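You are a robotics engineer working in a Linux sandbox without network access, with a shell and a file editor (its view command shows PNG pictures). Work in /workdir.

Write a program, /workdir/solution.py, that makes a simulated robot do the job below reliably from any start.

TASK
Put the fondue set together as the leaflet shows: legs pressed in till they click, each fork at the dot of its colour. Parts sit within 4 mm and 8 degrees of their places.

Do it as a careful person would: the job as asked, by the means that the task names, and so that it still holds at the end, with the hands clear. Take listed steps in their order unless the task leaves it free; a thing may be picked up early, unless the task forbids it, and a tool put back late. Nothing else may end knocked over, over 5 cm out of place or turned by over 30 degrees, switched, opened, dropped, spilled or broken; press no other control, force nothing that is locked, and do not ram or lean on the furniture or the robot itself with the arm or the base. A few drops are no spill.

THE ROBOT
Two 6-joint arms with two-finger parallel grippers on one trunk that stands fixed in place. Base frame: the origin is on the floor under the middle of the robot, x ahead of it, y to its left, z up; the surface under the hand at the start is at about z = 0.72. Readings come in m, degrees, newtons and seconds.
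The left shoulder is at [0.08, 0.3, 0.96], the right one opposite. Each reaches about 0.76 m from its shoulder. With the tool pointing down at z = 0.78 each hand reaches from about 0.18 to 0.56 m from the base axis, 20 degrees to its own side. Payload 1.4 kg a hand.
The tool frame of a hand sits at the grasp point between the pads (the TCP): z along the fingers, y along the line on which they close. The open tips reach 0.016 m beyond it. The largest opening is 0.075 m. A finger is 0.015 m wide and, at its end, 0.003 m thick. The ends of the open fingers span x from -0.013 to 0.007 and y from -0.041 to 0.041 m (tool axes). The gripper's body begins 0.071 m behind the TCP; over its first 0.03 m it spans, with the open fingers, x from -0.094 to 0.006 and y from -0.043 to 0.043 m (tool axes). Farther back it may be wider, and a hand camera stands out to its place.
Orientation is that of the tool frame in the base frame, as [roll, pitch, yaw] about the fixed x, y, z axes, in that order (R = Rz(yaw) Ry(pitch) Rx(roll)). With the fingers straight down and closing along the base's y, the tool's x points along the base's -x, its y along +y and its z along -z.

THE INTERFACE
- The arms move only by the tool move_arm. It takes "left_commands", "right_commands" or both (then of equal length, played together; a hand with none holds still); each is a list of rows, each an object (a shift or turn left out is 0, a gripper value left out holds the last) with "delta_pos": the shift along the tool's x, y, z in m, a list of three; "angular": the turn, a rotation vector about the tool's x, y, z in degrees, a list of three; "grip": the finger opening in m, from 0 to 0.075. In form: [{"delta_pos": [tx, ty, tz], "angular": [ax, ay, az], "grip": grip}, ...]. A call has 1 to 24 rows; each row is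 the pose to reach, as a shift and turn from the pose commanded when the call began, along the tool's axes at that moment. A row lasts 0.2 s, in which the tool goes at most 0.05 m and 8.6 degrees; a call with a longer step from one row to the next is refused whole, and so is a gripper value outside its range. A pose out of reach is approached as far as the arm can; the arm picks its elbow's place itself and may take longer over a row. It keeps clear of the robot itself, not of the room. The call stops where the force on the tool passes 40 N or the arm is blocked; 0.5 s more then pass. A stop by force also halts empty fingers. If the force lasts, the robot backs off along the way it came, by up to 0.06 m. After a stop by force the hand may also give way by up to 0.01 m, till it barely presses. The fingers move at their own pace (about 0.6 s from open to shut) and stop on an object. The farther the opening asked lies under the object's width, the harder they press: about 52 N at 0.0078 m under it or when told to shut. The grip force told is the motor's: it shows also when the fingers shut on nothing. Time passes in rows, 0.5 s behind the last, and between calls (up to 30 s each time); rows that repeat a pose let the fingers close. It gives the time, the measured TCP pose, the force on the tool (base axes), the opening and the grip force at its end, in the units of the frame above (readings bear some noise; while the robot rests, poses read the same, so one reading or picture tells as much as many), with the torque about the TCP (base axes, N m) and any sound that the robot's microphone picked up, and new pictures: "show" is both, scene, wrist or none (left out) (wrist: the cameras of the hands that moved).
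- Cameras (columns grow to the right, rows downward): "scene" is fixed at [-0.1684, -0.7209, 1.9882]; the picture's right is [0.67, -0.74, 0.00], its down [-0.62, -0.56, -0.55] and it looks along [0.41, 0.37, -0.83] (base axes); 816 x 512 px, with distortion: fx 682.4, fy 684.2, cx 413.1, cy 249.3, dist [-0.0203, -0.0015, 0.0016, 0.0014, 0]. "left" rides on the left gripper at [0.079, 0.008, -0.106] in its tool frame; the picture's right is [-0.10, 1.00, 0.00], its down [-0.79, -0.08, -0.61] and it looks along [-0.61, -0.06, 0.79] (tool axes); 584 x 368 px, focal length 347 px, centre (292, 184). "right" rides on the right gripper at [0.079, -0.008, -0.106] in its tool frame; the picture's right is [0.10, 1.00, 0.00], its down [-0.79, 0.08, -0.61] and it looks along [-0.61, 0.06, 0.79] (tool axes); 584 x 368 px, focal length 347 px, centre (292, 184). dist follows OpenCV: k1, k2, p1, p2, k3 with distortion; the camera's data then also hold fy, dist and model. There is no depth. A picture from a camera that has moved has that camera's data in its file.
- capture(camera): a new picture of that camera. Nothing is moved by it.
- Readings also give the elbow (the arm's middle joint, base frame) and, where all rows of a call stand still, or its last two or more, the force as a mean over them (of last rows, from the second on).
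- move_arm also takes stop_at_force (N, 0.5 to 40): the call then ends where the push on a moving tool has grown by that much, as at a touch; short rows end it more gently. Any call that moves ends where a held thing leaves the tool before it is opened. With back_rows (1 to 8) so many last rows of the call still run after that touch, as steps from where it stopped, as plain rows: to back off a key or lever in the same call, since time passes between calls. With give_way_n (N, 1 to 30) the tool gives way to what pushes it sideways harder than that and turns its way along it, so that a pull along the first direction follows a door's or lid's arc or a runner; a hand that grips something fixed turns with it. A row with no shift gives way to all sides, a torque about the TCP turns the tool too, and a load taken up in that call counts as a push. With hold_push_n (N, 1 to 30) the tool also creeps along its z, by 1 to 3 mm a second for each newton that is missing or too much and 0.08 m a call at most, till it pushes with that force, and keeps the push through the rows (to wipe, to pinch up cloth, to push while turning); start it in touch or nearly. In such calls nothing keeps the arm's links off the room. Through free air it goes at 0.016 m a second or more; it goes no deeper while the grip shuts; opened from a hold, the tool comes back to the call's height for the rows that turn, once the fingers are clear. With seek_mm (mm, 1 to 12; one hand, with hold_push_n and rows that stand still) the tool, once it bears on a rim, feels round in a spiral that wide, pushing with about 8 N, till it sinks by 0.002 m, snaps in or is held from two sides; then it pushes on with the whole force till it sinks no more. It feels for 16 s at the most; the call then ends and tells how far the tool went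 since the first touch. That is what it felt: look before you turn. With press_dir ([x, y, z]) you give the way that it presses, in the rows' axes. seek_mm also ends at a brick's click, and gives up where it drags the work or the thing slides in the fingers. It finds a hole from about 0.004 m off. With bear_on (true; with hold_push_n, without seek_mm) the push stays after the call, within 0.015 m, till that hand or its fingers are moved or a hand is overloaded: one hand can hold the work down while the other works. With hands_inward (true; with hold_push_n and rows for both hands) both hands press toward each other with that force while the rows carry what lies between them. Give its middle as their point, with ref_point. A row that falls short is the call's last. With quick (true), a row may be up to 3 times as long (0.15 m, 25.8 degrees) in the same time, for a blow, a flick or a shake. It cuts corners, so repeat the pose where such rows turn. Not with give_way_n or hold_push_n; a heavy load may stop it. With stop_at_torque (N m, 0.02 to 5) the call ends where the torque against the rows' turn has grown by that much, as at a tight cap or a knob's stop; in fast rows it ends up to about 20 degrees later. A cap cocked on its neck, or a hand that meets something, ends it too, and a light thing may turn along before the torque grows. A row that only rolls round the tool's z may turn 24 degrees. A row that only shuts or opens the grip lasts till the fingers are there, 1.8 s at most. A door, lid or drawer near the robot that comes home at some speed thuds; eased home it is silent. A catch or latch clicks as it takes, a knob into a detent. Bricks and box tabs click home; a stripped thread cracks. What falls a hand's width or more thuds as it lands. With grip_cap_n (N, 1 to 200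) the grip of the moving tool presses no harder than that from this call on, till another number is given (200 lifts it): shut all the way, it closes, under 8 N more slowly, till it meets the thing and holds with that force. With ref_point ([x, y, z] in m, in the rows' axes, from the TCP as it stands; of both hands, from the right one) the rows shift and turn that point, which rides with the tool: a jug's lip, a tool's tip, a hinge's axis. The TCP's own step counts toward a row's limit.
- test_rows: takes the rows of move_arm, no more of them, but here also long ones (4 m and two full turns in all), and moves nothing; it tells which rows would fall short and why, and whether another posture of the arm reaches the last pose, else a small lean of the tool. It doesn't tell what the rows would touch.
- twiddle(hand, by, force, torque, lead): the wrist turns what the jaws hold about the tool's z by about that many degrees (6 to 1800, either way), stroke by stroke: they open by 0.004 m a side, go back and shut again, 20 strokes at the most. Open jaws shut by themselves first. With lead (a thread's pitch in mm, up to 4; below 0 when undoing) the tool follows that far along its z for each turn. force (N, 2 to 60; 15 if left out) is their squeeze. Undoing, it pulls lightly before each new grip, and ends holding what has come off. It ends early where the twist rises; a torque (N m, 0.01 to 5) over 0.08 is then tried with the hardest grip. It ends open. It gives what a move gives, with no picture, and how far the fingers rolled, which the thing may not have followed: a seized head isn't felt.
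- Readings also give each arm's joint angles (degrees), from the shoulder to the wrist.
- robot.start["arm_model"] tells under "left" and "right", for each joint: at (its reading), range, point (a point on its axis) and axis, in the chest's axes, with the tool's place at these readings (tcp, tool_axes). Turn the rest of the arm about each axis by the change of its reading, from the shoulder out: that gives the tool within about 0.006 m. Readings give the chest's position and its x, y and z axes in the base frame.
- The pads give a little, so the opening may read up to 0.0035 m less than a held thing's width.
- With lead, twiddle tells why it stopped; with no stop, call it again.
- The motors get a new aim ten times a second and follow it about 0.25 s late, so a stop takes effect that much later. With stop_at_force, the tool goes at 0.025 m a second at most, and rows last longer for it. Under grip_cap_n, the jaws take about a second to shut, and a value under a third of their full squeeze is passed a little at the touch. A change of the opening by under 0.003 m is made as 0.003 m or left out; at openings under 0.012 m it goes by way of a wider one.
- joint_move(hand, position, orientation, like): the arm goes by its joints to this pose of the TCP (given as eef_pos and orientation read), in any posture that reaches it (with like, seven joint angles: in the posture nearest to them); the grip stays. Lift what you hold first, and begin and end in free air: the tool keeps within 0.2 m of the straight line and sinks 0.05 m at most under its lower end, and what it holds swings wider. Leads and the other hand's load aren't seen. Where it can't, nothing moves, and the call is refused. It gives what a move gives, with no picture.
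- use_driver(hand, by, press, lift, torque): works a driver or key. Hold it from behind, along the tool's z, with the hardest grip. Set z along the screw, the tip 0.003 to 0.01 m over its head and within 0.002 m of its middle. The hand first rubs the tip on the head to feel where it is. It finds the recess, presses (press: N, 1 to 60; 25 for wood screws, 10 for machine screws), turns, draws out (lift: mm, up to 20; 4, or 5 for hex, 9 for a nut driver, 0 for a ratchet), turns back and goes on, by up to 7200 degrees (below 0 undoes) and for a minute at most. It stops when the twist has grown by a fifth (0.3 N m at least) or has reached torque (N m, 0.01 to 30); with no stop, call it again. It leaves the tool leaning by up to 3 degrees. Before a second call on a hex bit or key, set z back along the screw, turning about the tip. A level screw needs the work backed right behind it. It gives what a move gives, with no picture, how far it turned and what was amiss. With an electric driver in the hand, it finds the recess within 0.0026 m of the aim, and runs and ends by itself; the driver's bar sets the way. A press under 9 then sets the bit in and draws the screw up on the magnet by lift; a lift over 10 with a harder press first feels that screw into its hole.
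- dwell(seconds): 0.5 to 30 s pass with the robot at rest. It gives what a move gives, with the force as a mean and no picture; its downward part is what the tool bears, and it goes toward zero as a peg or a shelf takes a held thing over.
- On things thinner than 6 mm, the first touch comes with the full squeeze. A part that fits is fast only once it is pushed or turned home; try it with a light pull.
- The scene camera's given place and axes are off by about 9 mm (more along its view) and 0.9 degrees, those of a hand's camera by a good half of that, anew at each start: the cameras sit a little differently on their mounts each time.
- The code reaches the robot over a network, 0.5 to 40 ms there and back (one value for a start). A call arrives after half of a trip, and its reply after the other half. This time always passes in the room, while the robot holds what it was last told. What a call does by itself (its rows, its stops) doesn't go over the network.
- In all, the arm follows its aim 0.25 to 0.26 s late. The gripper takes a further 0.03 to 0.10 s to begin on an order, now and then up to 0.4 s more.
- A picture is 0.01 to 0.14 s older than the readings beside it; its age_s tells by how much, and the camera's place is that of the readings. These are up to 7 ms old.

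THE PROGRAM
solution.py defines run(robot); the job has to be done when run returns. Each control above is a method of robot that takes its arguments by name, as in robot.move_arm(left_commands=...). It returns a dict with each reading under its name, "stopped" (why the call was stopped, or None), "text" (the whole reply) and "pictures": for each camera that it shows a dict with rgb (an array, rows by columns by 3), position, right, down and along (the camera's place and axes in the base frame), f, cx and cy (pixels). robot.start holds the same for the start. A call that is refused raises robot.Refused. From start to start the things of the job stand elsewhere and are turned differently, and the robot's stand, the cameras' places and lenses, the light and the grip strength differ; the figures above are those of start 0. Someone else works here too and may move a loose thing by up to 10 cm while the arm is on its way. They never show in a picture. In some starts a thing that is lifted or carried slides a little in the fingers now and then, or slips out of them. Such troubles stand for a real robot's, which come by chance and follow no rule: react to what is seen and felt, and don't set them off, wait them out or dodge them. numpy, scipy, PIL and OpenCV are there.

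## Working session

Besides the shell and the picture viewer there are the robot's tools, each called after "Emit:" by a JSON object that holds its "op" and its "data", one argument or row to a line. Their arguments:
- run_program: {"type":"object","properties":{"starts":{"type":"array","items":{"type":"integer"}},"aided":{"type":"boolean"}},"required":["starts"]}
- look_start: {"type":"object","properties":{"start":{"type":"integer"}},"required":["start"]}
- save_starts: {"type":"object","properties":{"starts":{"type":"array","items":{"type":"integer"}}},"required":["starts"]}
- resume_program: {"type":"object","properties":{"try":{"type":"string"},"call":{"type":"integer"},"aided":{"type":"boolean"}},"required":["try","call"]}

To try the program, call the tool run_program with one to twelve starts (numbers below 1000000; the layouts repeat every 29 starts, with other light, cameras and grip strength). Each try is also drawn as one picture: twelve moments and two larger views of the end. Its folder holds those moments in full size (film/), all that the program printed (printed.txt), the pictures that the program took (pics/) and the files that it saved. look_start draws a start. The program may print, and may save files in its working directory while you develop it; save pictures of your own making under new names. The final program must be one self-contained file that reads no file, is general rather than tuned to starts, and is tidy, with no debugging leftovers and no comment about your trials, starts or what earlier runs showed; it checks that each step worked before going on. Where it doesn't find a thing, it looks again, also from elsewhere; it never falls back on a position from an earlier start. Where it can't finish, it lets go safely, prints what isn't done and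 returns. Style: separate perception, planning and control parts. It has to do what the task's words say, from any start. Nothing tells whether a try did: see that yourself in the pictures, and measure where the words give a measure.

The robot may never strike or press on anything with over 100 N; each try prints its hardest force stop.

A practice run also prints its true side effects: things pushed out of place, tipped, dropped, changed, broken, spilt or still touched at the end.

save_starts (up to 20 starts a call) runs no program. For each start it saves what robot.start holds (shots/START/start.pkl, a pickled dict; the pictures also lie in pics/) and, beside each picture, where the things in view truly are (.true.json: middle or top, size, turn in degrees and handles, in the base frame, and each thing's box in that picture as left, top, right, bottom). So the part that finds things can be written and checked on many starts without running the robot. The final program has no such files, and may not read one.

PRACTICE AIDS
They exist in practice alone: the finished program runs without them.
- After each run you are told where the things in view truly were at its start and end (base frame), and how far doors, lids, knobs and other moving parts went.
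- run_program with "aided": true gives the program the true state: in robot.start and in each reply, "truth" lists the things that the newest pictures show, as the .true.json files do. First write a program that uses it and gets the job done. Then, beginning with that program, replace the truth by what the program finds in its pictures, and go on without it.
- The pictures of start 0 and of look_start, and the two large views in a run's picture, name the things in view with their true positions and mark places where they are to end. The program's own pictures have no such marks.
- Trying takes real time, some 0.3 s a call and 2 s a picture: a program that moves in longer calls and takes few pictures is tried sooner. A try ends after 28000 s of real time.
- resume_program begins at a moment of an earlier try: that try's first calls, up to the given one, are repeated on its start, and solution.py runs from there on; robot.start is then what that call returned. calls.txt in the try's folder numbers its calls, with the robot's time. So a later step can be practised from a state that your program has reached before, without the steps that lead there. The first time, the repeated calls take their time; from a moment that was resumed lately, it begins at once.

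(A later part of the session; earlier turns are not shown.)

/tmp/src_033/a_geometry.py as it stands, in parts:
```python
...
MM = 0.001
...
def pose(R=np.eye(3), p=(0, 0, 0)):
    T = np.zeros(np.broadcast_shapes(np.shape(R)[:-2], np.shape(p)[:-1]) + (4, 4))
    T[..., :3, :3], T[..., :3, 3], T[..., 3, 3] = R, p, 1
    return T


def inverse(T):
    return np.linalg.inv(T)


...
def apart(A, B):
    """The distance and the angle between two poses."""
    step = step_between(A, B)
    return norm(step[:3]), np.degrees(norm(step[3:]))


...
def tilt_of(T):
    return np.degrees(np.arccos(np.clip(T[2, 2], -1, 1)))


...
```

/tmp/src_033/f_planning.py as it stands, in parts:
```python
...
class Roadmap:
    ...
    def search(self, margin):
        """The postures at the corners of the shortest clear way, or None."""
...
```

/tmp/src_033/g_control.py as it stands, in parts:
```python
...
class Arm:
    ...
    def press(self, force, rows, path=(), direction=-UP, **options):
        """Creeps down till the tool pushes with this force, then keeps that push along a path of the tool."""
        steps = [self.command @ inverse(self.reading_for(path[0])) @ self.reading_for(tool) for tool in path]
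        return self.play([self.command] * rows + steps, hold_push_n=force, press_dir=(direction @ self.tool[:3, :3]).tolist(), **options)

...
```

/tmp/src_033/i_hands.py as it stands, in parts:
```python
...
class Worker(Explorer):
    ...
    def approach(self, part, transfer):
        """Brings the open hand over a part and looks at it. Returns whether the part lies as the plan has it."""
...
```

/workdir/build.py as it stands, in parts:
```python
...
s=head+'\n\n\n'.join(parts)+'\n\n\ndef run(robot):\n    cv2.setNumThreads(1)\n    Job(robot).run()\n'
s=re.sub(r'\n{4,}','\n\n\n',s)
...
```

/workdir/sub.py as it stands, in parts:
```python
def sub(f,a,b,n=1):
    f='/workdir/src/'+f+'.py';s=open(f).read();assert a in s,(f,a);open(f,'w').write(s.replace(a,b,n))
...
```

```bash
cd /workdir; cat src/g_control.py src/h_eyes.py
```

```text
from f_planning import *

# =============================================================================
# Control: moving the arms by what their readings tell
# =============================================================================


class Trouble(Exception):
    """A step went wrong; the job looks at how things stand and tries again."""


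class Lost(Trouble):
    """A thing is not where it was thought to be."""

    def __init__(self, thing, why):
        super().__init__(why)
        self.thing = thing


class Misheld(Trouble):
    """The held part has to be put down and gripped anew."""


class NoWay(Trouble):
    """No clear way leads to where an arm is to go."""


class Bumped(Trouble):
    """An arm has met something that it did not expect."""


class Link:
    """The robot and the last thing that it told."""

    def __init__(self, robot):
        self.robot, self.reply = robot, robot.start
        self.clicks = 0           # how many clicks have been heard

    def move(self, control, **arguments):
        """Moves an arm by one of the robot's controls. Returns why it stopped short, or None."""
        try:
            self.reply = getattr(self.robot, control)(**arguments)
        except self.robot.Refused as refusal:
            raise Trouble(f"a move was refused: {refusal}") from refusal
        self.clicks += bool(re.search("heard.*(snap|click)", self.reply["text"]))
        return self.reply["stopped"] or ("out of reach" if "out of reach" in self.reply["text"] else None)


class Arm:
    """One arm. Its methods take true poses of the tool and turn them into commands."""

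    BACKLASH = np.array([0.04, 0.16, 0.08, 0.22, 0.25, 0.25])     # degrees by which friction holds each joint back

    def __init__(self, link, side):
        self.link, self.side = link, side
        self.calibration = Calibration(side)
        self.bias = np.zeros(6)           # what the last picture showed the calibration to be off by here
        self.command = self.reading
        self.aim = self.joints            # where the command holds the joints, but for the scatter of each move
        self.drag = np.zeros(6)           # how far friction now holds them back
        self.own = Room([KEEP_OUT], -np.inf)
        self.wood = np.zeros(3)           # the tint that the table has for this hand's camera
        self.claims = []                  # poses to which the tool is about to go, for the other arm to leave free
        self.barred = []                  # poses on the way to which it has met something
        self.part = self.held = None      # what the fingers hold, and its pose in the tool's frame
        self.width = 0.0                  # its width between the pads

    def told(self, name):
        return self.link.reply[f"{self.side}_{name}"]

    @property
    def reading(self):
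        return pose(Rotation.from_euler("xyz", self.told("orientation"), degrees=True).as_matrix(), self.told("eef_pos"))

    @property
    def joints(self):
        return solve(self.side, self.reading)[0]

    @property
    def tool(self):
        return self.truth_for(self.reading)

    @property
    def gap(self):
        return self.told("finger_gap")

    @property
    def force(self):
        return np.array(self.told("force"))

    @property
    def mount(self):
        return self.calibration.mount

    def body(self, margin=0.0):
        return arm_body(self.side, self.reading, self.tool, self.gap, margin)

    def space(self):
        """The bodies that the other arm has to keep clear of."""
        return [self.body(0.015), *(arm_body(self.side, self.reading_for(T), T, self.gap, 0.01) for T in self.claims)]

    def truth_for(self, reading):
        return nudged(self.calibration.truth(reading), self.bias)

    def reading_for(self, tool):
        return self.calibration.reading(nudged(tool, -self.bias))

    def reaches(self, tool, gap=0.05):
        reading = self.reading_for(tool)
        return solve(self.side, reading)[1] > SLACK and (
            reading[0, 3] > 0.33 or self.own.clearance(self.side, reading[None], gap)[0] > 0.002)

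    @property
    def grasp(self):
        """The Grip that the fingers have on what they hold."""
        return Grip(inverse(self.held), self.width, 0.0)

    def hold(self, part):
        """Notes that a part, or none, rides with the tool from now on."""
        self.part, self.held = part, part and inverse(self.tool) @ part.pose

    def set_bias(self, bias, carry=True):
        self.bias = bias
        if self.part and carry:
            self.part.pose = self.tool @ self.held

    def command_for(self, q):
        """The command that would hold the joints at these angles if they had no friction."""
        return nudged(self.command, step_between(*forward(self.side, [self.aim + self.drag, q])[0]))

    def expect(self, commands):
        """Works out where these commands will leave the joints, and their friction."""
        free = forward(self.side, self.aim + self.drag)[0]
        path = [nudged(free, step_between(self.command, command)) for command in commands]
        for q in solve(self.side, np.array(path))[0]:
            self.drag = np.clip(q - self.aim, -self.BACKLASH, self.BACKLASH)
            self.aim = q - self.drag

    def play(self, commands, grip=None, **options):
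        """Sends commanded poses, one a row. Returns why the arm stopped short, or None."""
        stopped = None
        self.expect(commands)
        for first in range(0, len(commands), 24):
            steps = inverse(self.command) @ np.array(commands[first:first + 24])
            rows = [{"delta_pos": step[:3, 3].tolist(), "angular": turn_of(step[:3, :3]).tolist()} for step in steps]
            if grip is not None:
                rows = [dict(row, grip=float(np.clip(grip, 0, OPEN))) for row in rows]
            stopped = self.link.move("move_arm", **{f"{self.side}_commands": rows}, **options)
            self.command = self.reading if stopped else pose(commands[first:first + 24][-1][:3, :3], self.reading[:3, 3])
            if stopped:
                break
        if self.told("joint angles")[3] < STRAIGHT:
            self.bend_elbow()
        surprise = apart(forward(self.side, self.aim)[0], self.reading)[0]
        self.aim += (self.joints - self.aim) * (1.0 if stopped or options else np.clip(surprise / 0.004, 0.35, 1))
        self.set_bias(self.bias)
        if self.part and ("left the tool" in (stopped or "") or self.gap < max(0.3 * self.width, self.width - 0.005)):
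            part = self.part
            self.hold(None)
            part.pose = raised(part.pose, self.tool[2, 3] - 0.022 - part.skin[:, 2].max())      # it is at least this far down
            raise Lost(part, f"the {part.name} slipped out of the fingers")
        return stopped

    def bend_elbow(self):
        """Rows cannot bring back an elbow that has gone through its full stretch, but a move by the joints can."""
        goal = shifted(self.reading, unit(SHOULDER[self.side] - self.reading[:3, 3]) * 0.006 + UP * 0.008)
        log('ELBOW', self.told("joint angles"))  # dev
        self.link.move("joint_move", hand=self.side, position=goal[:3, 3].tolist(),
                       orientation=Rotation.from_matrix(goal[:3, :3]).as_euler("xyz", degrees=True).tolist(),
                       like=np.insert(solve(self.side, goal)[0], 2, 0).tolist())
        log('ELBOW now', self.told("joint angles"), (self.reading - goal)[:3, 3] / MM)  # dev
        self.command = pose(goal[:3, :3], self.reading[:3, 3])

    def slide(self, tool, pace=0.012, onward=None):
        """Moves straight to a pose nearby, so many metres a row, allowing for the joints' friction.

        With onward, the friction is then taken up for a move in that direction, which will so keep its line.
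        """
        q = solve(self.side, self.reading_for(tool))[0]
        goal = self.command_for(q + np.where(np.abs(q - self.aim) > 0.04, self.BACKLASH * np.sign(q - self.aim), self.drag))
        shares = eased(max(apart(self.command, goal)[0] / pace, np.abs(q - self.aim).max() / 3))
        commands = [between(self.command, goal, share) for share in shares]
        if onward is not None:
            ahead = solve(self.side, self.reading_for(shifted(tool, onward * 0.006)))[0] - q
            commands += [goal, self.command_for(q + np.clip(ahead, -self.BACKLASH, self.BACKLASH))]
        return self.play(commands)

    def miss(self, tool, levers=np.zeros((1, 3))):
        """How far some points that ride with the tool are from where this pose puts them; height counts less."""
        return norm((apply(tool, levers) - apply(self.tool, levers)) * (1, 1, 0.4), axis=1).max()

    def settle(self, tool, tolerance, levers=np.zeros((1, 3)), tries=3, onward=None):
        """Corrects the command till the miss is small. Returns False if the hand seems to have met something."""
        force = self.force
        for n in range(tries):
            before = self.miss(tool, levers)
            if before < tolerance and (n or onward is None):
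                break
            stopped = self.slide(tool, onward=onward)
            if stopped or norm(self.force - force) > 14 or self.miss(tool, levers) > max(0.006, 0.8 * before):
                log('MET', stopped, self.force - force, before / MM, self.miss(tool, levers) / MM)  # dev
                return False
        return True

    def follow(self, tool):
        """Moves straight to a pose, getting back on the line after each stretch."""
        start = self.tool
        count = 1 + int(apart(start, tool)[0] / 0.03)
        for n in range(count):
            stopped = self.slide(between(start, tool, (n + 1) / count))
            if stopped:
                raise Trouble(f"the {self.side} hand was stopped: {stopped}")

    def press(self, force, rows, path=(), direction=-UP, **options):
        """Creeps down till the tool pushes with this force, then keeps that push along a path of the tool."""
        steps = [self.command @ inverse(self.reading_for(path[0])) @ self.reading_for(tool) for tool in path]
        return self.play([self.command] * rows + steps, hold_push_n=force, press_dir=(direction @ self.tool[:3, :3]).tolist(), **options)

    def drag_along(self, way):
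        """Slides what the fingers pinch over the table. It is borne up lightly meanwhile, or it would wedge."""
        start, asked = self.tool[:3, 3], np.zeros(3)
        for _ in range(3 + int(norm(way) / 0.025)):
            left = (start + way - self.tool[:3, 3]) * (1, 1, 0)
            if norm(left) < 0.005 or norm(asked + left - way) > 0.05:
                break
            step = unit(left) * min(norm(left), 0.025)
            sink = UP * max(self.tool[2, 3] - start[2] - 0.002, 0)
            stopped = self.press(1, 0, [shifted(self.tool, (step - sink) * share) for share in np.linspace(0, 1, 9)], UP)
            log('drag', (self.tool[:3, 3] - start) / MM, self.force, stopped)  # dev
            if stopped:
                return
            asked += step
        self.slide(shifted(self.tool, (self.tool[:3, 3] - start - asked) * (0.7, 0.7, -1)))     # takes the strain off

    def swing(self, q, pace):
        """Moves by the joints to these angles, so many metres a row. Returns why it stopped short, or None."""
        start = solve(self.side, self.command)[0]
        path = forward(self.side, np.linspace(start, q, 25))[0]
        rows = max(max(distance / pace, angle / (pace * 190)) for distance, angle in map(apart, path, path[1:])) * 24
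        shares = eased(max(rows, np.abs(q - start).max() / 8))[:, None]
        return self.play(list(forward(self.side, start + (q - start) * shares)[0]))

    def travel(self, corners, pace=0.035):
        """Moves by the joints through these corners. If it meets something, it goes back to the last one."""
        for last, corner in zip(corners, corners[1:]):
            stopped = self.swing(corner, pace)
            if stopped:
                self.barred.append(self.truth_for(forward(self.side, corners[-1])[0]))
                self.swing(last, pace / 2)
                raise Bumped(f"the {self.side} arm stopped on its way: {stopped}")

    def grip(self, gap):
        self.play([self.command], gap)


def eased(rows):
    """Shares of a way, one a row, for a move that takes so many rows at full speed and starts and ends gently."""
    count = int(np.ceil(rows + (2.0 if rows > 1 else 0.0 if rows > 0 else 1.0)))
    speeds = np.minimum(np.minimum(np.arange(count), np.arange(count)[::-1]) + 1, 3)
    return np.cumsum(speeds) / speeds.sum()
from e_perception import *
from g_control import *

# =============================================================================
# Control: going places and looking at things
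# =============================================================================

TALL, SMALL = 0.945, 0.785        # heights that nothing on the table, and no small part, reaches
HEIGHTS = {"pot": 0.82, "leg": 0.835}
SWEEPS = [[("left", 0.33, 0.43, 0, 15, 0.36), ("left", 0.5, 0.42, 0, 30, 0.36), ("left", 0.7, 0.38, 0, 45, 0.36),
           ("left", 0.7, 0.18, 0, 45, 0.36), ("left", 0.68, 0, 0, 50, 0.36), ("right", 0.68, -0.02, 0, 42, 0.36),
           ("right", 0.66, -0.24, 0, 40, 0.36), ("right", 0.5, -0.44, 0, 30, 0.36), ("right", 0.33, -0.48, 0, 20, 0.36)],
          [("right", 0.3, -0.53, -20, 15, 0.3), ("right", 0.45, -0.53, 10, 25, 0.3), ("right", 0.21, -0.3, -50, 15, 0.25),
           ("right", 0.21, -0.05, 20, 25, 0.25), ("right", 0.66, -0.1, 0, 30, 0.27), ("left", 0.7, 0.05, 0, 40, 0.27),
           ("left", 0.21, 0.15, -20, 25, 0.25), ("left", 0.22, 0.3, -50, 15, 0.25)]]
CIRCLES = [[(True, 0, 20, 0.3), (True, 45, 40, 0.3), (True, -45, 40, 0.3)],
           [(False, 0, 45, 0.3), (False, 30, 30, 0.3), (True, 0, 55, 0.36), (True, 0, 0, 0.24)]]


class Explorer:
    """Moves the arms round what is known of the table, and keeps that knowledge fresh."""

    def __init__(self, robot):
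        self.robot, self.link, self.scene = robot, Link(robot), Scene()
        self.arms = {side: Arm(self.link, side) for side in SIDES}

    def room(self, arm):
        """What an arm has to keep clear of; while things are missing, it keeps above them."""
        missing = self.scene.missing() + [part.kind for part in self.scene.parts if part in self.scene.lost]
        floor = max([TABLE, *(HEIGHTS.get(kind.name, SMALL) for kind in missing)]) if self.scene.rack else TALL
        return Room([*self.scene.obstacles(arm.part), *self.arms[other(arm.side)].space()], floor)

    def go(self, arm, tool):
        """Brings the tool to a pose by a clear way."""
        start = arm.tool
        if apart(start, tool)[0] > 0.08:
            arm.set_bias(np.zeros(6))
        load = arm.part and apply(arm.held, arm.part.shape.skin)
        cruise = 0.775 + arm.tool[2, 3] - arm.part.skin[:, 2].min() if arm.part else 0.81
        corners = route(arm, start, tool, self.room(arm), load, cruise)
        if corners is None:
            raise NoWay(f"no clear way for the {arm.side} arm")
        arm.travel(corners, 0.025 if arm.part else 0.035)

    def rest(self, arm):
        """Takes an arm up and out to its own side."""
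        out = -30 * SIGN[arm.side]
        tool = pose(attitude(out, 20), SHOULDER[arm.side] + heading(out) * 0.3 + UP * 0.07)
        if apart(arm.tool, tool)[0] > 0.03:
            self.go(arm, tool)

    def make_way(self, arm):
        """Takes the other arm out of this one's way, unless it holds something."""
        neighbour = self.arms[other(arm.side)]
        if not neighbour.part:
            try:
                self.rest(neighbour)
            except NoWay:
                self.rest(arm)
                self.rest(neighbour)

    def snap(self, arm, picture=None):
        """A view from a hand's camera, placed by the calibrated readings."""
        picture = picture or self.robot.capture(camera=arm.side)["pictures"][arm.side]
        camera, neighbour = arm.tool @ arm.mount, self.arms[other(arm.side)].body()
        view = View(picture, camera, [(hand_solid(arm.gap), inverse(arm.mount), 1.2 * MM), (TRUNK.shape, inverse(camera), 4 * MM),
                                      (neighbour.shape, inverse(camera) @ neighbour.pose, 2 * MM)], arm.wood)
        view.tag = (self.robot.count, arm.side)  # dev
        return view

    def aim(self, arm, target, distance, direction, *without, unlike=None):
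        """Points a hand's camera at a spot, or at some points. Returns whether it could."""
        screens = [*self.scene.things(*without), self.arms[other(arm.side)].body()] if self.scene.rack else ()
        if not arm.part and arm.gap < 0.06 and self.room(arm).clearance(arm.side, arm.tool[None], OPEN)[0] > 0.008:
            arm.grip(OPEN)        # the camera looks between the fingers
        for tool in viewpoints(arm, np.atleast_2d(target), self.room(arm), distance, direction, screens, unlike):
            with suppress(NoWay):
                if all(apart(tool, barred)[0] > 0.05 for barred in arm.barred):
                    self.go(arm, tool)
                    return True
        return False

    def sight_base(self, arm, view):
        """Adds to an arm's calibration from a view of the base."""
        covariance = orient(view, [self.scene.base], 0.04)
        if covariance is not None:
            arm.calibration.note(arm.reading, view.pose, covariance)
            learn([a.calibration for a in self.arms.values()], self.scene.base)

    def calibrate(self):
        """Finds the base, and from views of it the errors of both arms. Returns the views."""
        left, right = self.arms["left"], self.arms["right"]
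        for arm in (left, right):
            arm.calibration.mount = find_mount(arm.side, self.robot.start["pictures"][arm.side], arm.gap)
        views = [(arm, arm.reading, self.snap(arm, self.robot.start["pictures"][arm.side])) for arm in (left, right)]
        view = views[-1][2]
        for y, swing in ((-0.1, 0), (0.0, 20), (-0.2, -20), (0.1, 0), (-0.1, 30), (None, None)):
            self.scene.base = find_base(view)
            if self.scene.base or y is None:
                break
            self.aim(right, np.array([0.43, y, MAT]), 0.42, looking(25 + swing, 35))
            view = self.snap(right)
        if not self.scene.base:
            raise Trouble("the base is not to be seen")
        self.sight_base(right, view)
        for arm in (right, left):
            self.make_way(arm)
            wishes = [(0, 0, 0, 35), (20, 0, 40, 45), (20, 0, -40, 45), (60, 0, 0, 65), (-50, 70, -15, 15),
                      (-50, -70, 20, 25), (40, 60, 20, 55), (40, -60, -20, 55), (0, 0, 15, 25), (0, 0, -15, 50)]
            for x, y, swing, slant in wishes:
                target = apply(self.scene.base.pose, np.array([x, y, BOARD]) * MM)
                out = bearing(target - SHOULDER[arm.side])
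                if len(arm.calibration.sightings) < 7 and self.aim(arm, target, 0.34, looking(out + swing, slant)):
                    views.append((arm, arm.reading, self.snap(arm)))
                    self.sight_base(arm, views[-1][2])
            if len(arm.calibration.sightings) < 4:
                raise Trouble(f"the {arm.side} camera does not make out the base")
        for arm in (left, right):
            arm.wood = table_tint([view for owner, _, view in views if owner is arm], self.scene.base)
        for arm, reading, view in views:
            view.pose, view.wood = arm.truth_for(reading) @ arm.mount, arm.wood
        return [view for _, _, view in views]

    def sweep(self, spots):
        """Views of spots on the table: rows of the side that looks, x, y from the base, swing, slant and distance."""
        views = []
        for side, x, y, swing, slant, distance in spots:
            arm, target = self.arms[side], np.array([x, self.scene.base.place[1] + y, MAT])
            self.make_way(arm)
            if self.aim(arm, target, distance, looking(bearing(target - SHOULDER[side]) + swing, slant)):
                views.append(self.snap(arm))
        return views

    def circle(self, points, looks, *without):
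        """Views of some points: rows of whether the nearer free hand looks, swing, slant and distance."""
        middle, views = points.mean(0), []
        arms = sorted((arm for arm in self.arms.values() if not arm.part), key=lambda arm: norm(middle - SHOULDER[arm.side]))
        for is_near, swing, slant, distance in looks:
            arm = arms[0 if is_near else -1]
            self.make_way(arm)
            if self.aim(arm, points, distance, looking(bearing(middle - SHOULDER[arm.side]) + swing, slant), *without):
                views.append(self.snap(arm))
        return views

    def verify(self, kind, T, scene):
        """Looks from near by at what seemed to be a part at this pose. Returns the pose that it then has, or None."""
        body = Body(kind.shape, T)
        views = self.circle(body.skin[::len(body.skin) // 9], [(*look[:3], 0.25) for look in CIRCLES[0]])
        share, part = recognise(views, scene, kind, [T], 0.006, False)
        log('  verify', share, part.place / MM)  # dev
        shot('verify', views, [part], scene.things())  # dev
        return part.pose if share else None

    def search(self, part, poses):
        """Finds a part again: from several sides where it was last seen, then all over the table."""
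        scene, views = self.scene, []
        rest = copy(scene)
        rest.parts = [known for known in scene.parts if known is not part]
        spot = np.r_[part.middle[:2], scene.ground([part.middle])] + lattice((0.04, 0.04, 0), 0.04)
        if scene.is_on_base(part):
            spot = np.vstack([spot, part.skin[::len(part.skin) // 9]])
        for n, looks in enumerate(CIRCLES + SWEEPS):
            for view in self.circle(spot, looks, part) if n < len(CIRCLES) else self.sweep(looks):
                if scene.is_on_base(part):
                    orient(view, [scene.base], 0.012, scene.things())
                views.append(view)
            share, T = find_again(views, rest, part.kind, [part.pose, *poses])
            shot('search', views[-6:], [part.at(T)] if share else [], rest.things())  # dev
            if 0 < share < SURE:
                T = self.verify(part.kind, T, rest)
            if T is not None:
                part.pose = T
                log('FOUND', part.name, share, part.place / MM, tilt_of(part.pose))  # dev
                return
        raise Trouble(f"the {part.name} is nowhere to be seen")

    def relocate_base(self):
        """Finds the base again after it has been moved."""
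        scene, views = self.scene, []
        for looks in CIRCLES:
            views += self.circle(scene.base.middle[None], [(*look[:3], 0.38) for look in looks], *scene.assembly())
            T = find_fixture(views, scene.things(*scene.assembly()), BASE, scene.base.pose, (0.09, 0.09), 30)
            shot('base', views, [scene.base.at(scene.base.pose if T is None else T)], scene.things(*scene.assembly()))  # dev
            if T is not None:
                log('BASE moved', (T[:3, 3] - scene.base.place) / MM, yaw_of(T) - yaw_of(scene.base.pose), 'at', T[:3, 3] / MM, yaw_of(T))  # dev
                scene.move_base(T)
                return
        raise Trouble("the base is not to be seen")

    def survey(self):
        """Finds everything, looking into more corners, and then closely at likely spots, as long as something is missing."""
        scene, views = self.scene, self.calibrate()
        for spots in SWEEPS:
            if scene.missing():
                views += self.sweep(spots)
                if not scene.rack:
                    find_fixtures(views, scene)
                if scene.rack:
                    find_parts(views, scene)
        for kind in scene.missing() if scene.rack else ():
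            for spot in open_spots(scene, kind, ColourMap(views, scene, kind.level), False)[:3]:
                if kind in scene.missing():
                    views += self.circle(spot[None], CIRCLES[0])
                    find_parts(views, scene)
        shot('survey', views, scene.things())  # dev
        if scene.missing():
            raise Trouble(f"not to be seen: {', '.join(kind.name for kind in scene.missing())}")
```

```bash
cd /workdir; ./rw 033_start189 244 256 left | cut -c1-200; sed -n 170,174p runs/033_start189/raw.txt | cut -c1-900; awk -F'[][]' '$2>=240 && $2<=256' runs/033_start189/log.txt | cut -c1-200; grep -c 'did not click' runs/03*/log.txt; grep -h clicked runs/03[0-3]*/log.txt | cut -c1-140 | awk '{print $3,$4,$NF}' | sort | uniq -c
```

```text
244 {}[(l,3)]None [0.4185,-0.0534,0.8236] [1.4,-0.4,0.2] 0.0109
245 {}[(l,3)]None [0.4193,-0.0541,0.8251] [-2.5,1.3,0.0] 0.0109
246 {}[(l,3)]None [0.4182,-0.0532,0.8238] [0.8,-1.4,1.1] 0.0109
247 {hold_push_n:4}[(l,8)]None [0.4185,-0.0532,0.8096] [0.1,0.3,1.1] 0.0109
248 {hold_push_n:4}[(l,7)]None [0.4181,-0.0539,0.8079] [0.8,0.1,4.6] 0.0109
249 {hold_push_n:26}[(l,10)]None [0.417,-0.0534,0.8032] [-2.3,4.3,26.1] 0.0109 heard: snap

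250 {}[(l,1)]stoppedinrow1(lefthand):theforceonthetoolpasseditsl [0.4168,-0.0529,0.7955] [-3.3,2.6,-0.6] 0.026
251 {}[(l,4)]None [0.4149,-0.0481,0.8158] [2.2,-2.2,-0.2] 0.026
252 {}[(l,4)]None [0.4121,-0.0429,0.8349] [-0.5,-0.7,-0.5] 0.026
253 {}[(l,4)]None [0.411,-0.0388,0.8572] [2.4,-1.6,0.1] 0.026
254 econds:0.5}[]None [0.411,-0.0388,0.8572] [2.1,-1.6,-0.7] 0.026
255 {}[(r,4)]None [0.411,-0.0388,0.8572] [1.8,-1.8,0.4] 0.026
256 {}[(r,15)]None [0.411,-0.0387,0.8574] [1.9,-1.0,-0.1] 0.026
247 move_arm {'hold_push_n': 4, 'press_dir': [0.33356890675951706, 0.007518694895970379, 0.9426957375899826]} [('l', 8)] None | t: 391.1 ; left_eef_pos: [0.4185, -0.0532, 0.8096] ; left_force: [0.1, 0.3, 1.1] ; left_mean force: [-0.29, 0.14, 0.6] ; left_finger_gap: 0.0109 ; left_grip_force: 52.9 ; right_eef_pos: [0.3279, -0.1283, 0.8361] ; right_force: [-0.6, -1.6, 1.1] ; right_mean force: [-0.49, -0.48, 0.68] ; right_finger_gap: 0.075 ; right_grip_force: 0.0
248 move_arm {'hold_push_n': 4, 'press_dir': [0.33670503825946785, 0.0041126598264865895, 0.9416011911843791]} [('l', 7)] None | t: 393.1 ; left_eef_pos: [0.4181, -0.0539, 0.8079] ; left_force: [0.8, 0.1, 4.6] ; left_mean force: [-0.3, 0.33, 4.42] ; left_finger_gap: 0.0109 ; left_grip_force: 52.5 ; right_eef_pos: [0.328, -0.1283, 0.8361] ; right_force: [-0.3, 0.2, 0.4] ; right_mean force: [-0.26, -0.69, 0.66] ; right_finger_gap: 0.075 ; right_grip_force: 0.1
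249 move_arm {'hold_push_n': 26, 'press_dir': [0.33830454310624125, 0.00404048438533355, 0.9410280073407005]} [('l', 10)] None | t: 395.6 ; left_eef_pos: [0.417, -0.0534, 0.8032] ; left_force: [-2.3, 4.3, 26.1] ; left_mean force: [-1.49, 2.99, 22.21] ; left_finger_gap: 0.0109 ; left_grip_force: 52.9 ; right_eef_pos: [0.328, -0.1283, 0.8361] ; right_force: [-0.7, -0.5, 0.5] ; right_mean force: [-0.38, -0.46, 0.69] ; right_finger_gap: 0.075 ; right_grip_force: 0.1 ; heard: snap
250 move_arm {} [('l', 1)] stopped in row 1 (left hand): the force on the tool passed its limit at 44 N (the readings are from after the stop); the commanded pose is now the measured one | t: 396.4 ; left_eef_pos: [0.4168, -0.0529, 0.7955] ; left_force: [-3.3, 2.6, -0.6] ; left_mean force: [-3.6, 4.01, 23.06] ; left_finger_gap: 0.026 ; left_grip_force: 0.1 ; right_eef_pos: [0.328, -0.1284, 0.8361] ; right_force: [-0.1, -0.8, 0.4] ; right_mean force: [0.04, -0.49, 0.72] ; right_finger_gap: 0.075 ; right_grip_force: 0.1 ; stops so far: 1, the hardest at 44 N ; stopped in row 1 (left hand): the force on the tool passed its limit at 44 N (the readings are from after the stop); the commanded pose is now the measured one
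251 move_arm {} [('l', 4)] None | t: 397.8 ; left_eef_pos: [0.4149, -0.0481, 0.8158] ; left_force: [2.2, -2.2, -0.2] ; left_finger_gap: 0.026 ; left_grip_force: 0.0 ; right_eef_pos: [0.328, -0.1284, 0.8361] ; right_force: [-0.9, -0.6, -0.1] ; right_finger_gap: 0.075 ; right_grip_force: 0.1 ; stops so far: 1, the hardest at 44 N
[242] measure 2 0.63 slid [0.1,0.3,-0.1] [-0.1,-0.0,0.1] bias [0.8,0.6,-0.9] gap 10.90
[242] hover [0.3,-0.1,17.4] tilt 0.07 yaw -0.03
[246] settled [-0.4,0.4,17.0] tilt 0.15 [0.8,-1.4,1.1]
[247] pecked [0.3,0.4,2.8] tilt 0.15 [0.1,0.3,1.1]
[249] clicked 26 False [-1.0,0.1,-3.5] tilt 0.35 [-2.3,4.3,26.1] ['heard: snap']
[254] CHECKPOINT placed cpu 91 t 402
[254] ==== leg left 0.01 from [531.6,311.1,729.0] lean 10.00 grip [-4.0,0.0,61.3] open 31.40
runs/030_start117/log.txt:0
runs/030_start118/log.txt:0
runs/030_start135/log.txt:0
runs/030_start140/log.txt:0
runs/030_start144/log.txt:0
runs/031_start119/log.txt:0
runs/031_start124/log.txt:0
runs/031_start130/log.txt:0
runs/031_start132/log.txt:0
runs/031_start137/log.txt:0
runs/031_start142/log.txt:0
runs/032_start150/log.txt:1
runs/032_start155/log.txt:0
runs/032_start156/log.txt:0
runs/032_start158/log.txt:0
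runs/032_start160/log.txt:0
runs/032_start163/log.txt:0
runs/033_start165/log.txt:0
runs/033_start167/log.txt:0
runs/033_start172/log.txt:0
runs/033_start185/log.txt:0
runs/033_start189/log.txt:0
runs/033_start192/log.txt:0
      2 26 False []
     51 26 False snap']
      3 26 True []
      6 26 True snap']
      1 29 True []
      4 29 True snap']
```

```bash
cd /workdir; cat > t37.py <<'E'
import re,glob,numpy as np
for d in sorted(glob.glob('runs/033_*')):
    L=open(d+'/raw.txt').read().split('\n')
    for i,l in enumerate(L):
        if 'heard: snap' in l and 'hold_push' in l:
            side='left' if "('l'" in l else 'right'
            g=lambda s,k: re.search(side+'_'+k+r': (\[.*?\])',s).group(1)
            z=lambda s: eval(g(s,'eef_pos'))[2]
            print(d[-8:],l.split()[0],g(l,'force'),'dz %.1f'%((z(L[i+1])-z(l))*1000),g(L[i+1],'force'),re.search(side+'_mean force: (\[.*?\])',L[i+1]).group(1) if 'mean' in L[i+1] else '', 'STOP' if 'passed' in L[i+1] else '')
E
python3 t37.py
```

```text
start165 244 [-6.8, 7.2, 26.8] dz -18.4 [1.2, 0.1, 1.3] [-1.17, 0.79, 5.39] 
start165 279 [-3.7, 3.8, 25.2] dz -12.0 [0.3, 0.9, 2.0] [-0.93, 0.82, 6.34] 
start165 315 [-6.3, 8.0, 25.2] dz -14.9 [0.3, 1.2, 1.9] [-1.82, 2.49, 8.55] 
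start167 249 [-7.5, 7.3, 25.5] dz -5.9 [-7.2, 5.1, 15.1] [-6.62, 5.62, 17.83] 
start167 283 [-1.9, 1.6, 25.6] dz -10.7 [-0.3, 0.2, 0.5] [-0.07, 0.08, 5.75] 
start167 320 [-4.9, 7.8, 25.7] dz -13.7 [1.8, -1.8, -0.8] [-1.35, 1.8, 6.96] 
start172 223 [-2.3, 2.8, 26.1] dz -10.6 [-7.1, 6.7, 9.7] [-5.59, 4.58, 12.43] 
start172 260 [-0.6, 0.0, 25.0] dz -11.9 [-0.5, 2.1, 0.8] [-1.08, 0.95, 7.6] 
start172 295 [-2.5, 3.5, 25.4] dz -13.7 [-0.7, 0.5, 0.4] [-0.64, 1.08, 7.57] 
start185 273 [-6.5, 8.2, 24.1] dz 5.3 [1.4, -0.4, 1.7] [1.21, -1.13, 0.97] 
start185 315 [-0.7, 1.1, 25.3] dz 4.1 [0.0, -1.1, 0.8] [0.34, -0.88, 0.25] 
start185 359 [-3.8, 6.7, 27.1] dz -25.3 [-2.3, 4.2, 1.2] [-1.74, 3.3, 6.05] 
start189 249 [-2.3, 4.3, 26.1] dz -7.7 [-3.3, 2.6, -0.6] [-3.6, 4.01, 23.06] STOP
start189 283 [-0.8, 1.2, 27.0] dz -9.9 [-0.6, 0.9, 1.1] [-0.49, 0.44, 6.04] 
start189 321 [-1.8, 2.6, 24.4] dz -17.1 [2.0, -1.6, -0.1] [-0.1, 0.49, 6.11] 
start192 248 [-3.9, 3.0, 22.4] dz -16.9 [2.0, -0.4, 9.5] [0.46, 0.71, 12.38] 
start192 282 [-4.1, 3.5, 25.3] dz -11.9 [-1.0, 0.0, 0.6] [-0.79, 0.54, 6.5] 
start192 319 [-6.2, 8.5, 25.0] dz -17.4 [-0.4, 1.1, -0.6] [-2.05, 2.75, 6.11] /workdir/t37.py:9: SyntaxWarning: invalid escape sequence '\['
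  print(d[-8:],l.split()[0],g(l,'force'),'dz %.1f'%((z(L[i+1])-z(l))*1000),g(L[i+1],'force'),re.search(side+'_mean force: (\[.*?\])',L[i+1]).group(1) if 'mean' in L[i+1] else '', 'STOP' if 'passed' in L[i+1] else '')
```

```bash
cd /workdir; python3 - <<'E'
from sub import sub
sub('i_hands','''re.findall('heard.*', self.arm.link.reply['text']))  # dev
        return True
''','''re.findall('heard.*', self.arm.link.reply['text']))  # dev
        self.arm.press(2, 8)      # or the hand would plunge as it opens
        return True
''')
sub('i_hands','''        """Brings the open hand over a part and looks at it. Returns whether the part lies as the plan has it."""''',
'''        """Brings the open hand over a part and looks at it. Returns by how many mm or degrees the plan was off."""''')
sub('i_hands','''        return apart(before, part.pose)[0] < 0.003 and before[:3, 2] @ part.pose[:3, 2] > np.cos(np.radians(3))''',
'''        return max(apart(before, part.pose)[0] / MM, tilt_of(inverse(before) @ part.pose))''')
sub('j_job','''Returns False, once, if a close look shows that the plan had better be made anew."""''','''Returns False if a close look shows that the plan had better be made anew."""''')
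sub('j_job','''        if not self.approach(part, transfer) and part not in self.looked_at:''','''        if self.approach(part, transfer) > 3 ** (1 + self.looked_at.count(part)):''')
sub('j_job','''# the parts for which a close look has already changed the plan''','''# a part for each close look that has changed the plan; each has to show more''')
E
grep -n 'def tilt_of' -A4 src/a_geometry.py; cat src/a_geometry.py | sed -n 1,140p
```

```text
121:def tilt_of(T):
122-    return np.degrees(np.arccos(np.clip(T[2, 2], -1, 1)))
123-
124-
125-def align(a, b):
import re
from contextlib import suppress
from copy import copy
from dataclasses import dataclass, field
from functools import cached_property
from itertools import combinations, permutations, product

import cv2
import numpy as np
from scipy.optimize import linear_sum_assignment
from scipy.sparse.csgraph import dijkstra
from scipy.spatial import ConvexHull
from scipy.spatial.transform import Rotation

# =============================================================================
# Geometry: poses are 4x4 matrices, lengths are in metres, angles in degrees
# =============================================================================

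from devhooks import log, shot, checkpoint  # dev
MM = 0.001
UP = np.array([0.0, 0.0, 1.0])


def turn(vector):
    """Rotation matrix of a rotation vector given in degrees."""
    return cv2.Rodrigues(np.radians(np.asarray(vector, float)))[0]


def turn_of(R):
    """Rotation vector, in degrees, of a rotation matrix."""
    return Rotation.from_matrix(R).as_rotvec(degrees=True)


def _rotation(angle, i, j):
    R = np.tile(np.eye(3), np.shape(angle) + (1, 1))
    R[..., i, i] = R[..., j, j] = np.cos(np.radians(angle))
    R[..., j, i] = np.sin(np.radians(angle))
    R[..., i, j] = -R[..., j, i]
    return R


def rot_x(angle):
    return _rotation(angle, 1, 2)


def rot_y(angle):
    return _rotation(angle, 2, 0)


def rot_z(angle):
    return _rotation(angle, 0, 1)


def pose(R=np.eye(3), p=(0, 0, 0)):
    T = np.zeros(np.broadcast_shapes(np.shape(R)[:-2], np.shape(p)[:-1]) + (4, 4))
    T[..., :3, :3], T[..., :3, 3], T[..., 3, 3] = R, p, 1
    return T


def inverse(T):
    return np.linalg.inv(T)


def apply(T, points):
    """Points carried by a pose, or by each of a stack of poses."""
    return np.asarray(points) @ np.swapaxes(T[..., :3, :3], -1, -2) + (T[:3, 3] if T.ndim == 2 else T[:, None, :3, 3])


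def shifted(T, shift):
    return pose(T[..., :3, :3], T[..., :3, 3] + shift)


def raised(T, height):
    return shifted(T, UP * height)


def nudged(T, step):
    """T after a step: a shift and a turn (radians) about its origin, both in world axes."""
    return pose(cv2.Rodrigues(np.asarray(step[3:], float))[0] @ T[:3, :3], T[:3, 3] + step[:3])


def step_between(A, B):
    """The step that nudges A to B."""
    return np.r_[B[:3, 3] - A[:3, 3], np.radians(turn_of(B[:3, :3] @ A[:3, :3].T))]


def between(A, B, share):
    return nudged(A, step_between(A, B) * share)


def apart(A, B):
    """The distance and the angle between two poses."""
    step = step_between(A, B)
    return norm(step[:3]), np.degrees(norm(step[3:]))


def norm(v, axis=None):
    return np.linalg.norm(v, axis=axis)


def unit(v):
    return v / np.maximum(np.linalg.norm(v, axis=-1, keepdims=True), 1e-12)


def wrap(angle, period=360.0):
    return (angle + period / 2) % period - period / 2


def bearing(v):
    return np.degrees(np.arctan2(v[..., 1], v[..., 0]))


def heading(angle):
    return rot_z(angle)[..., 0]


def yaw_of(T):
    return bearing(T[:3, 0])


def tilt_of(T):
    return np.degrees(np.arccos(np.clip(T[2, 2], -1, 1)))


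def align(a, b):
    """The least rotation that takes direction a to direction b."""
    a, b = unit(np.asarray(a, float)), unit(np.asarray(b, float))
    axis = np.cross(a, b)
    if norm(axis) < 1e-9:
        return np.eye(3) if a @ b > 0 else turn(180 * unit(np.cross(a, [0.3, 0.5, 0.8])))
    return turn(unit(axis) * np.degrees(np.arctan2(norm(axis), a @ b)))


def lattice(reach, step, axes=np.eye(3)):
    """Shifts on a grid that reaches so far along each of the axes."""
    ticks = [np.arange(-np.floor(r / s + 1e-6), np.floor(r / s + 1e-6) + 1) * s
             for r, s in zip(np.broadcast_to(reach, 3), np.broadcast_to(step, 3))]
    return np.stack(np.meshgrid(*ticks, indexing="ij"), -1).reshape(-1, 3) @ np.transpose(axes)
```

```bash
cd /workdir; grep -l ELBOW runs/*/log.txt; sed -i 's/from dataclasses import dataclass, field/from dataclasses import dataclass/; s/from itertools import combinations, permutations, product/from itertools import combinations, product/' src/a_geometry.py; grep -n 'field(\|permutations\|combinations\|ConvexHull\|cached_property' src/*.py | head; python3 build.py /tmp/final.py && wc -l /tmp/final.py && python3 -c "
import importlib.util,time
t=time.time();s=importlib.util.spec_from_file_location('f','/tmp/final.py');m=importlib.util.module_from_spec(s);import sys;sys.modules['f']=m;s.loader.exec_module(m);print('ok',time.time()-t,m.run)"; cat build.py; cat src/head.txt; cat devsolution.py
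```

```text
src/a_geometry.py:5:from functools import cached_property
src/a_geometry.py:6:from itertools import combinations, product
src/a_geometry.py:12:from scipy.spatial import ConvexHull
src/a_geometry.py:210:        planes = np.unique(ConvexHull(corners).equations.round(7), axis=0)
src/a_geometry.py:233:    @cached_property
src/a_geometry.py:244:            points += [np.linspace(a, b, 2 + int(norm(b - a) / 0.015)) for a, b in combinations(corners, 2)]
src/a_geometry.py:247:    @cached_property
src/a_geometry.py:251:    @cached_property
3070 lines
3069 /tmp/final.py
ok 0.6351921558380127 <function run at 0x7f18ca0b7a60>
"""Joins src/ into one file: python3 build.py OUT"""
import re,sys
mods='a_geometry b_arm c_models d_edges e_perception f_planning g_control h_eyes i_hands j_job'.split()
head=open('/workdir/src/head.txt').read();parts=[]
for m in mods:
    L=[l for l in open(f'/workdir/src/{m}.py').read().split('\n') if not re.match(r'from [a-j]_\w+ import \*',l) and not l.endswith('# dev')]
    parts.append('\n'.join(L).replace('#final ','').strip('\n'))
s=head+'\n\n\n'.join(parts)+'\n\n\ndef run(robot):\n    cv2.setNumThreads(1)\n    Job(robot).run()\n'
s=re.sub(r'\n{4,}','\n\n\n',s)
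assert not re.search(r'\b(log|shot|checkpoint)\(',s.replace('np.log(','')) and 'dev' not in s
compile(s,'solution.py','exec');open(sys.argv[1],'w').write(s);print(len(s.split('\n')),'lines')
"""Puts a fondue set together as its leaflet shows.

The hands' cameras fit models of the base and of each part to the edges in their pictures. A planner
picks hand, grip and path for one part after another. One hand then puts the part in while the
other one watches, and each part is looked at again before the next step is begun.
"""

import os;os.environ['OMP_NUM_THREADS']='1';os.environ['OPENBLAS_NUM_THREADS']='1'
import sys,shutil;sys.dont_write_bytecode=True
shutil.copytree('/workdir/src','src',dirs_exist_ok=True);sys.path.insert(0,os.path.abspath('src'))
from j_job import *
import devhooks,devcfg,traceback
cv2.setNumThreads(1);Job.MOST_TROUBLES=10
def run(robot):
    robot=devhooks.Counted(robot)
    if devcfg.RESUME:
        job,robot.count=devhooks.load(devcfg.RESUME,robot);job.link.reply=robot.start;getattr(devcfg,'patch',lambda j:0)(job)
    else: job=Job(robot)
    devhooks.STATE['job']=job
    try: job.run()
    except SystemExit: pass
    except Exception: devhooks.log(traceback.format_exc());print(traceback.format_exc()[-150:])
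```

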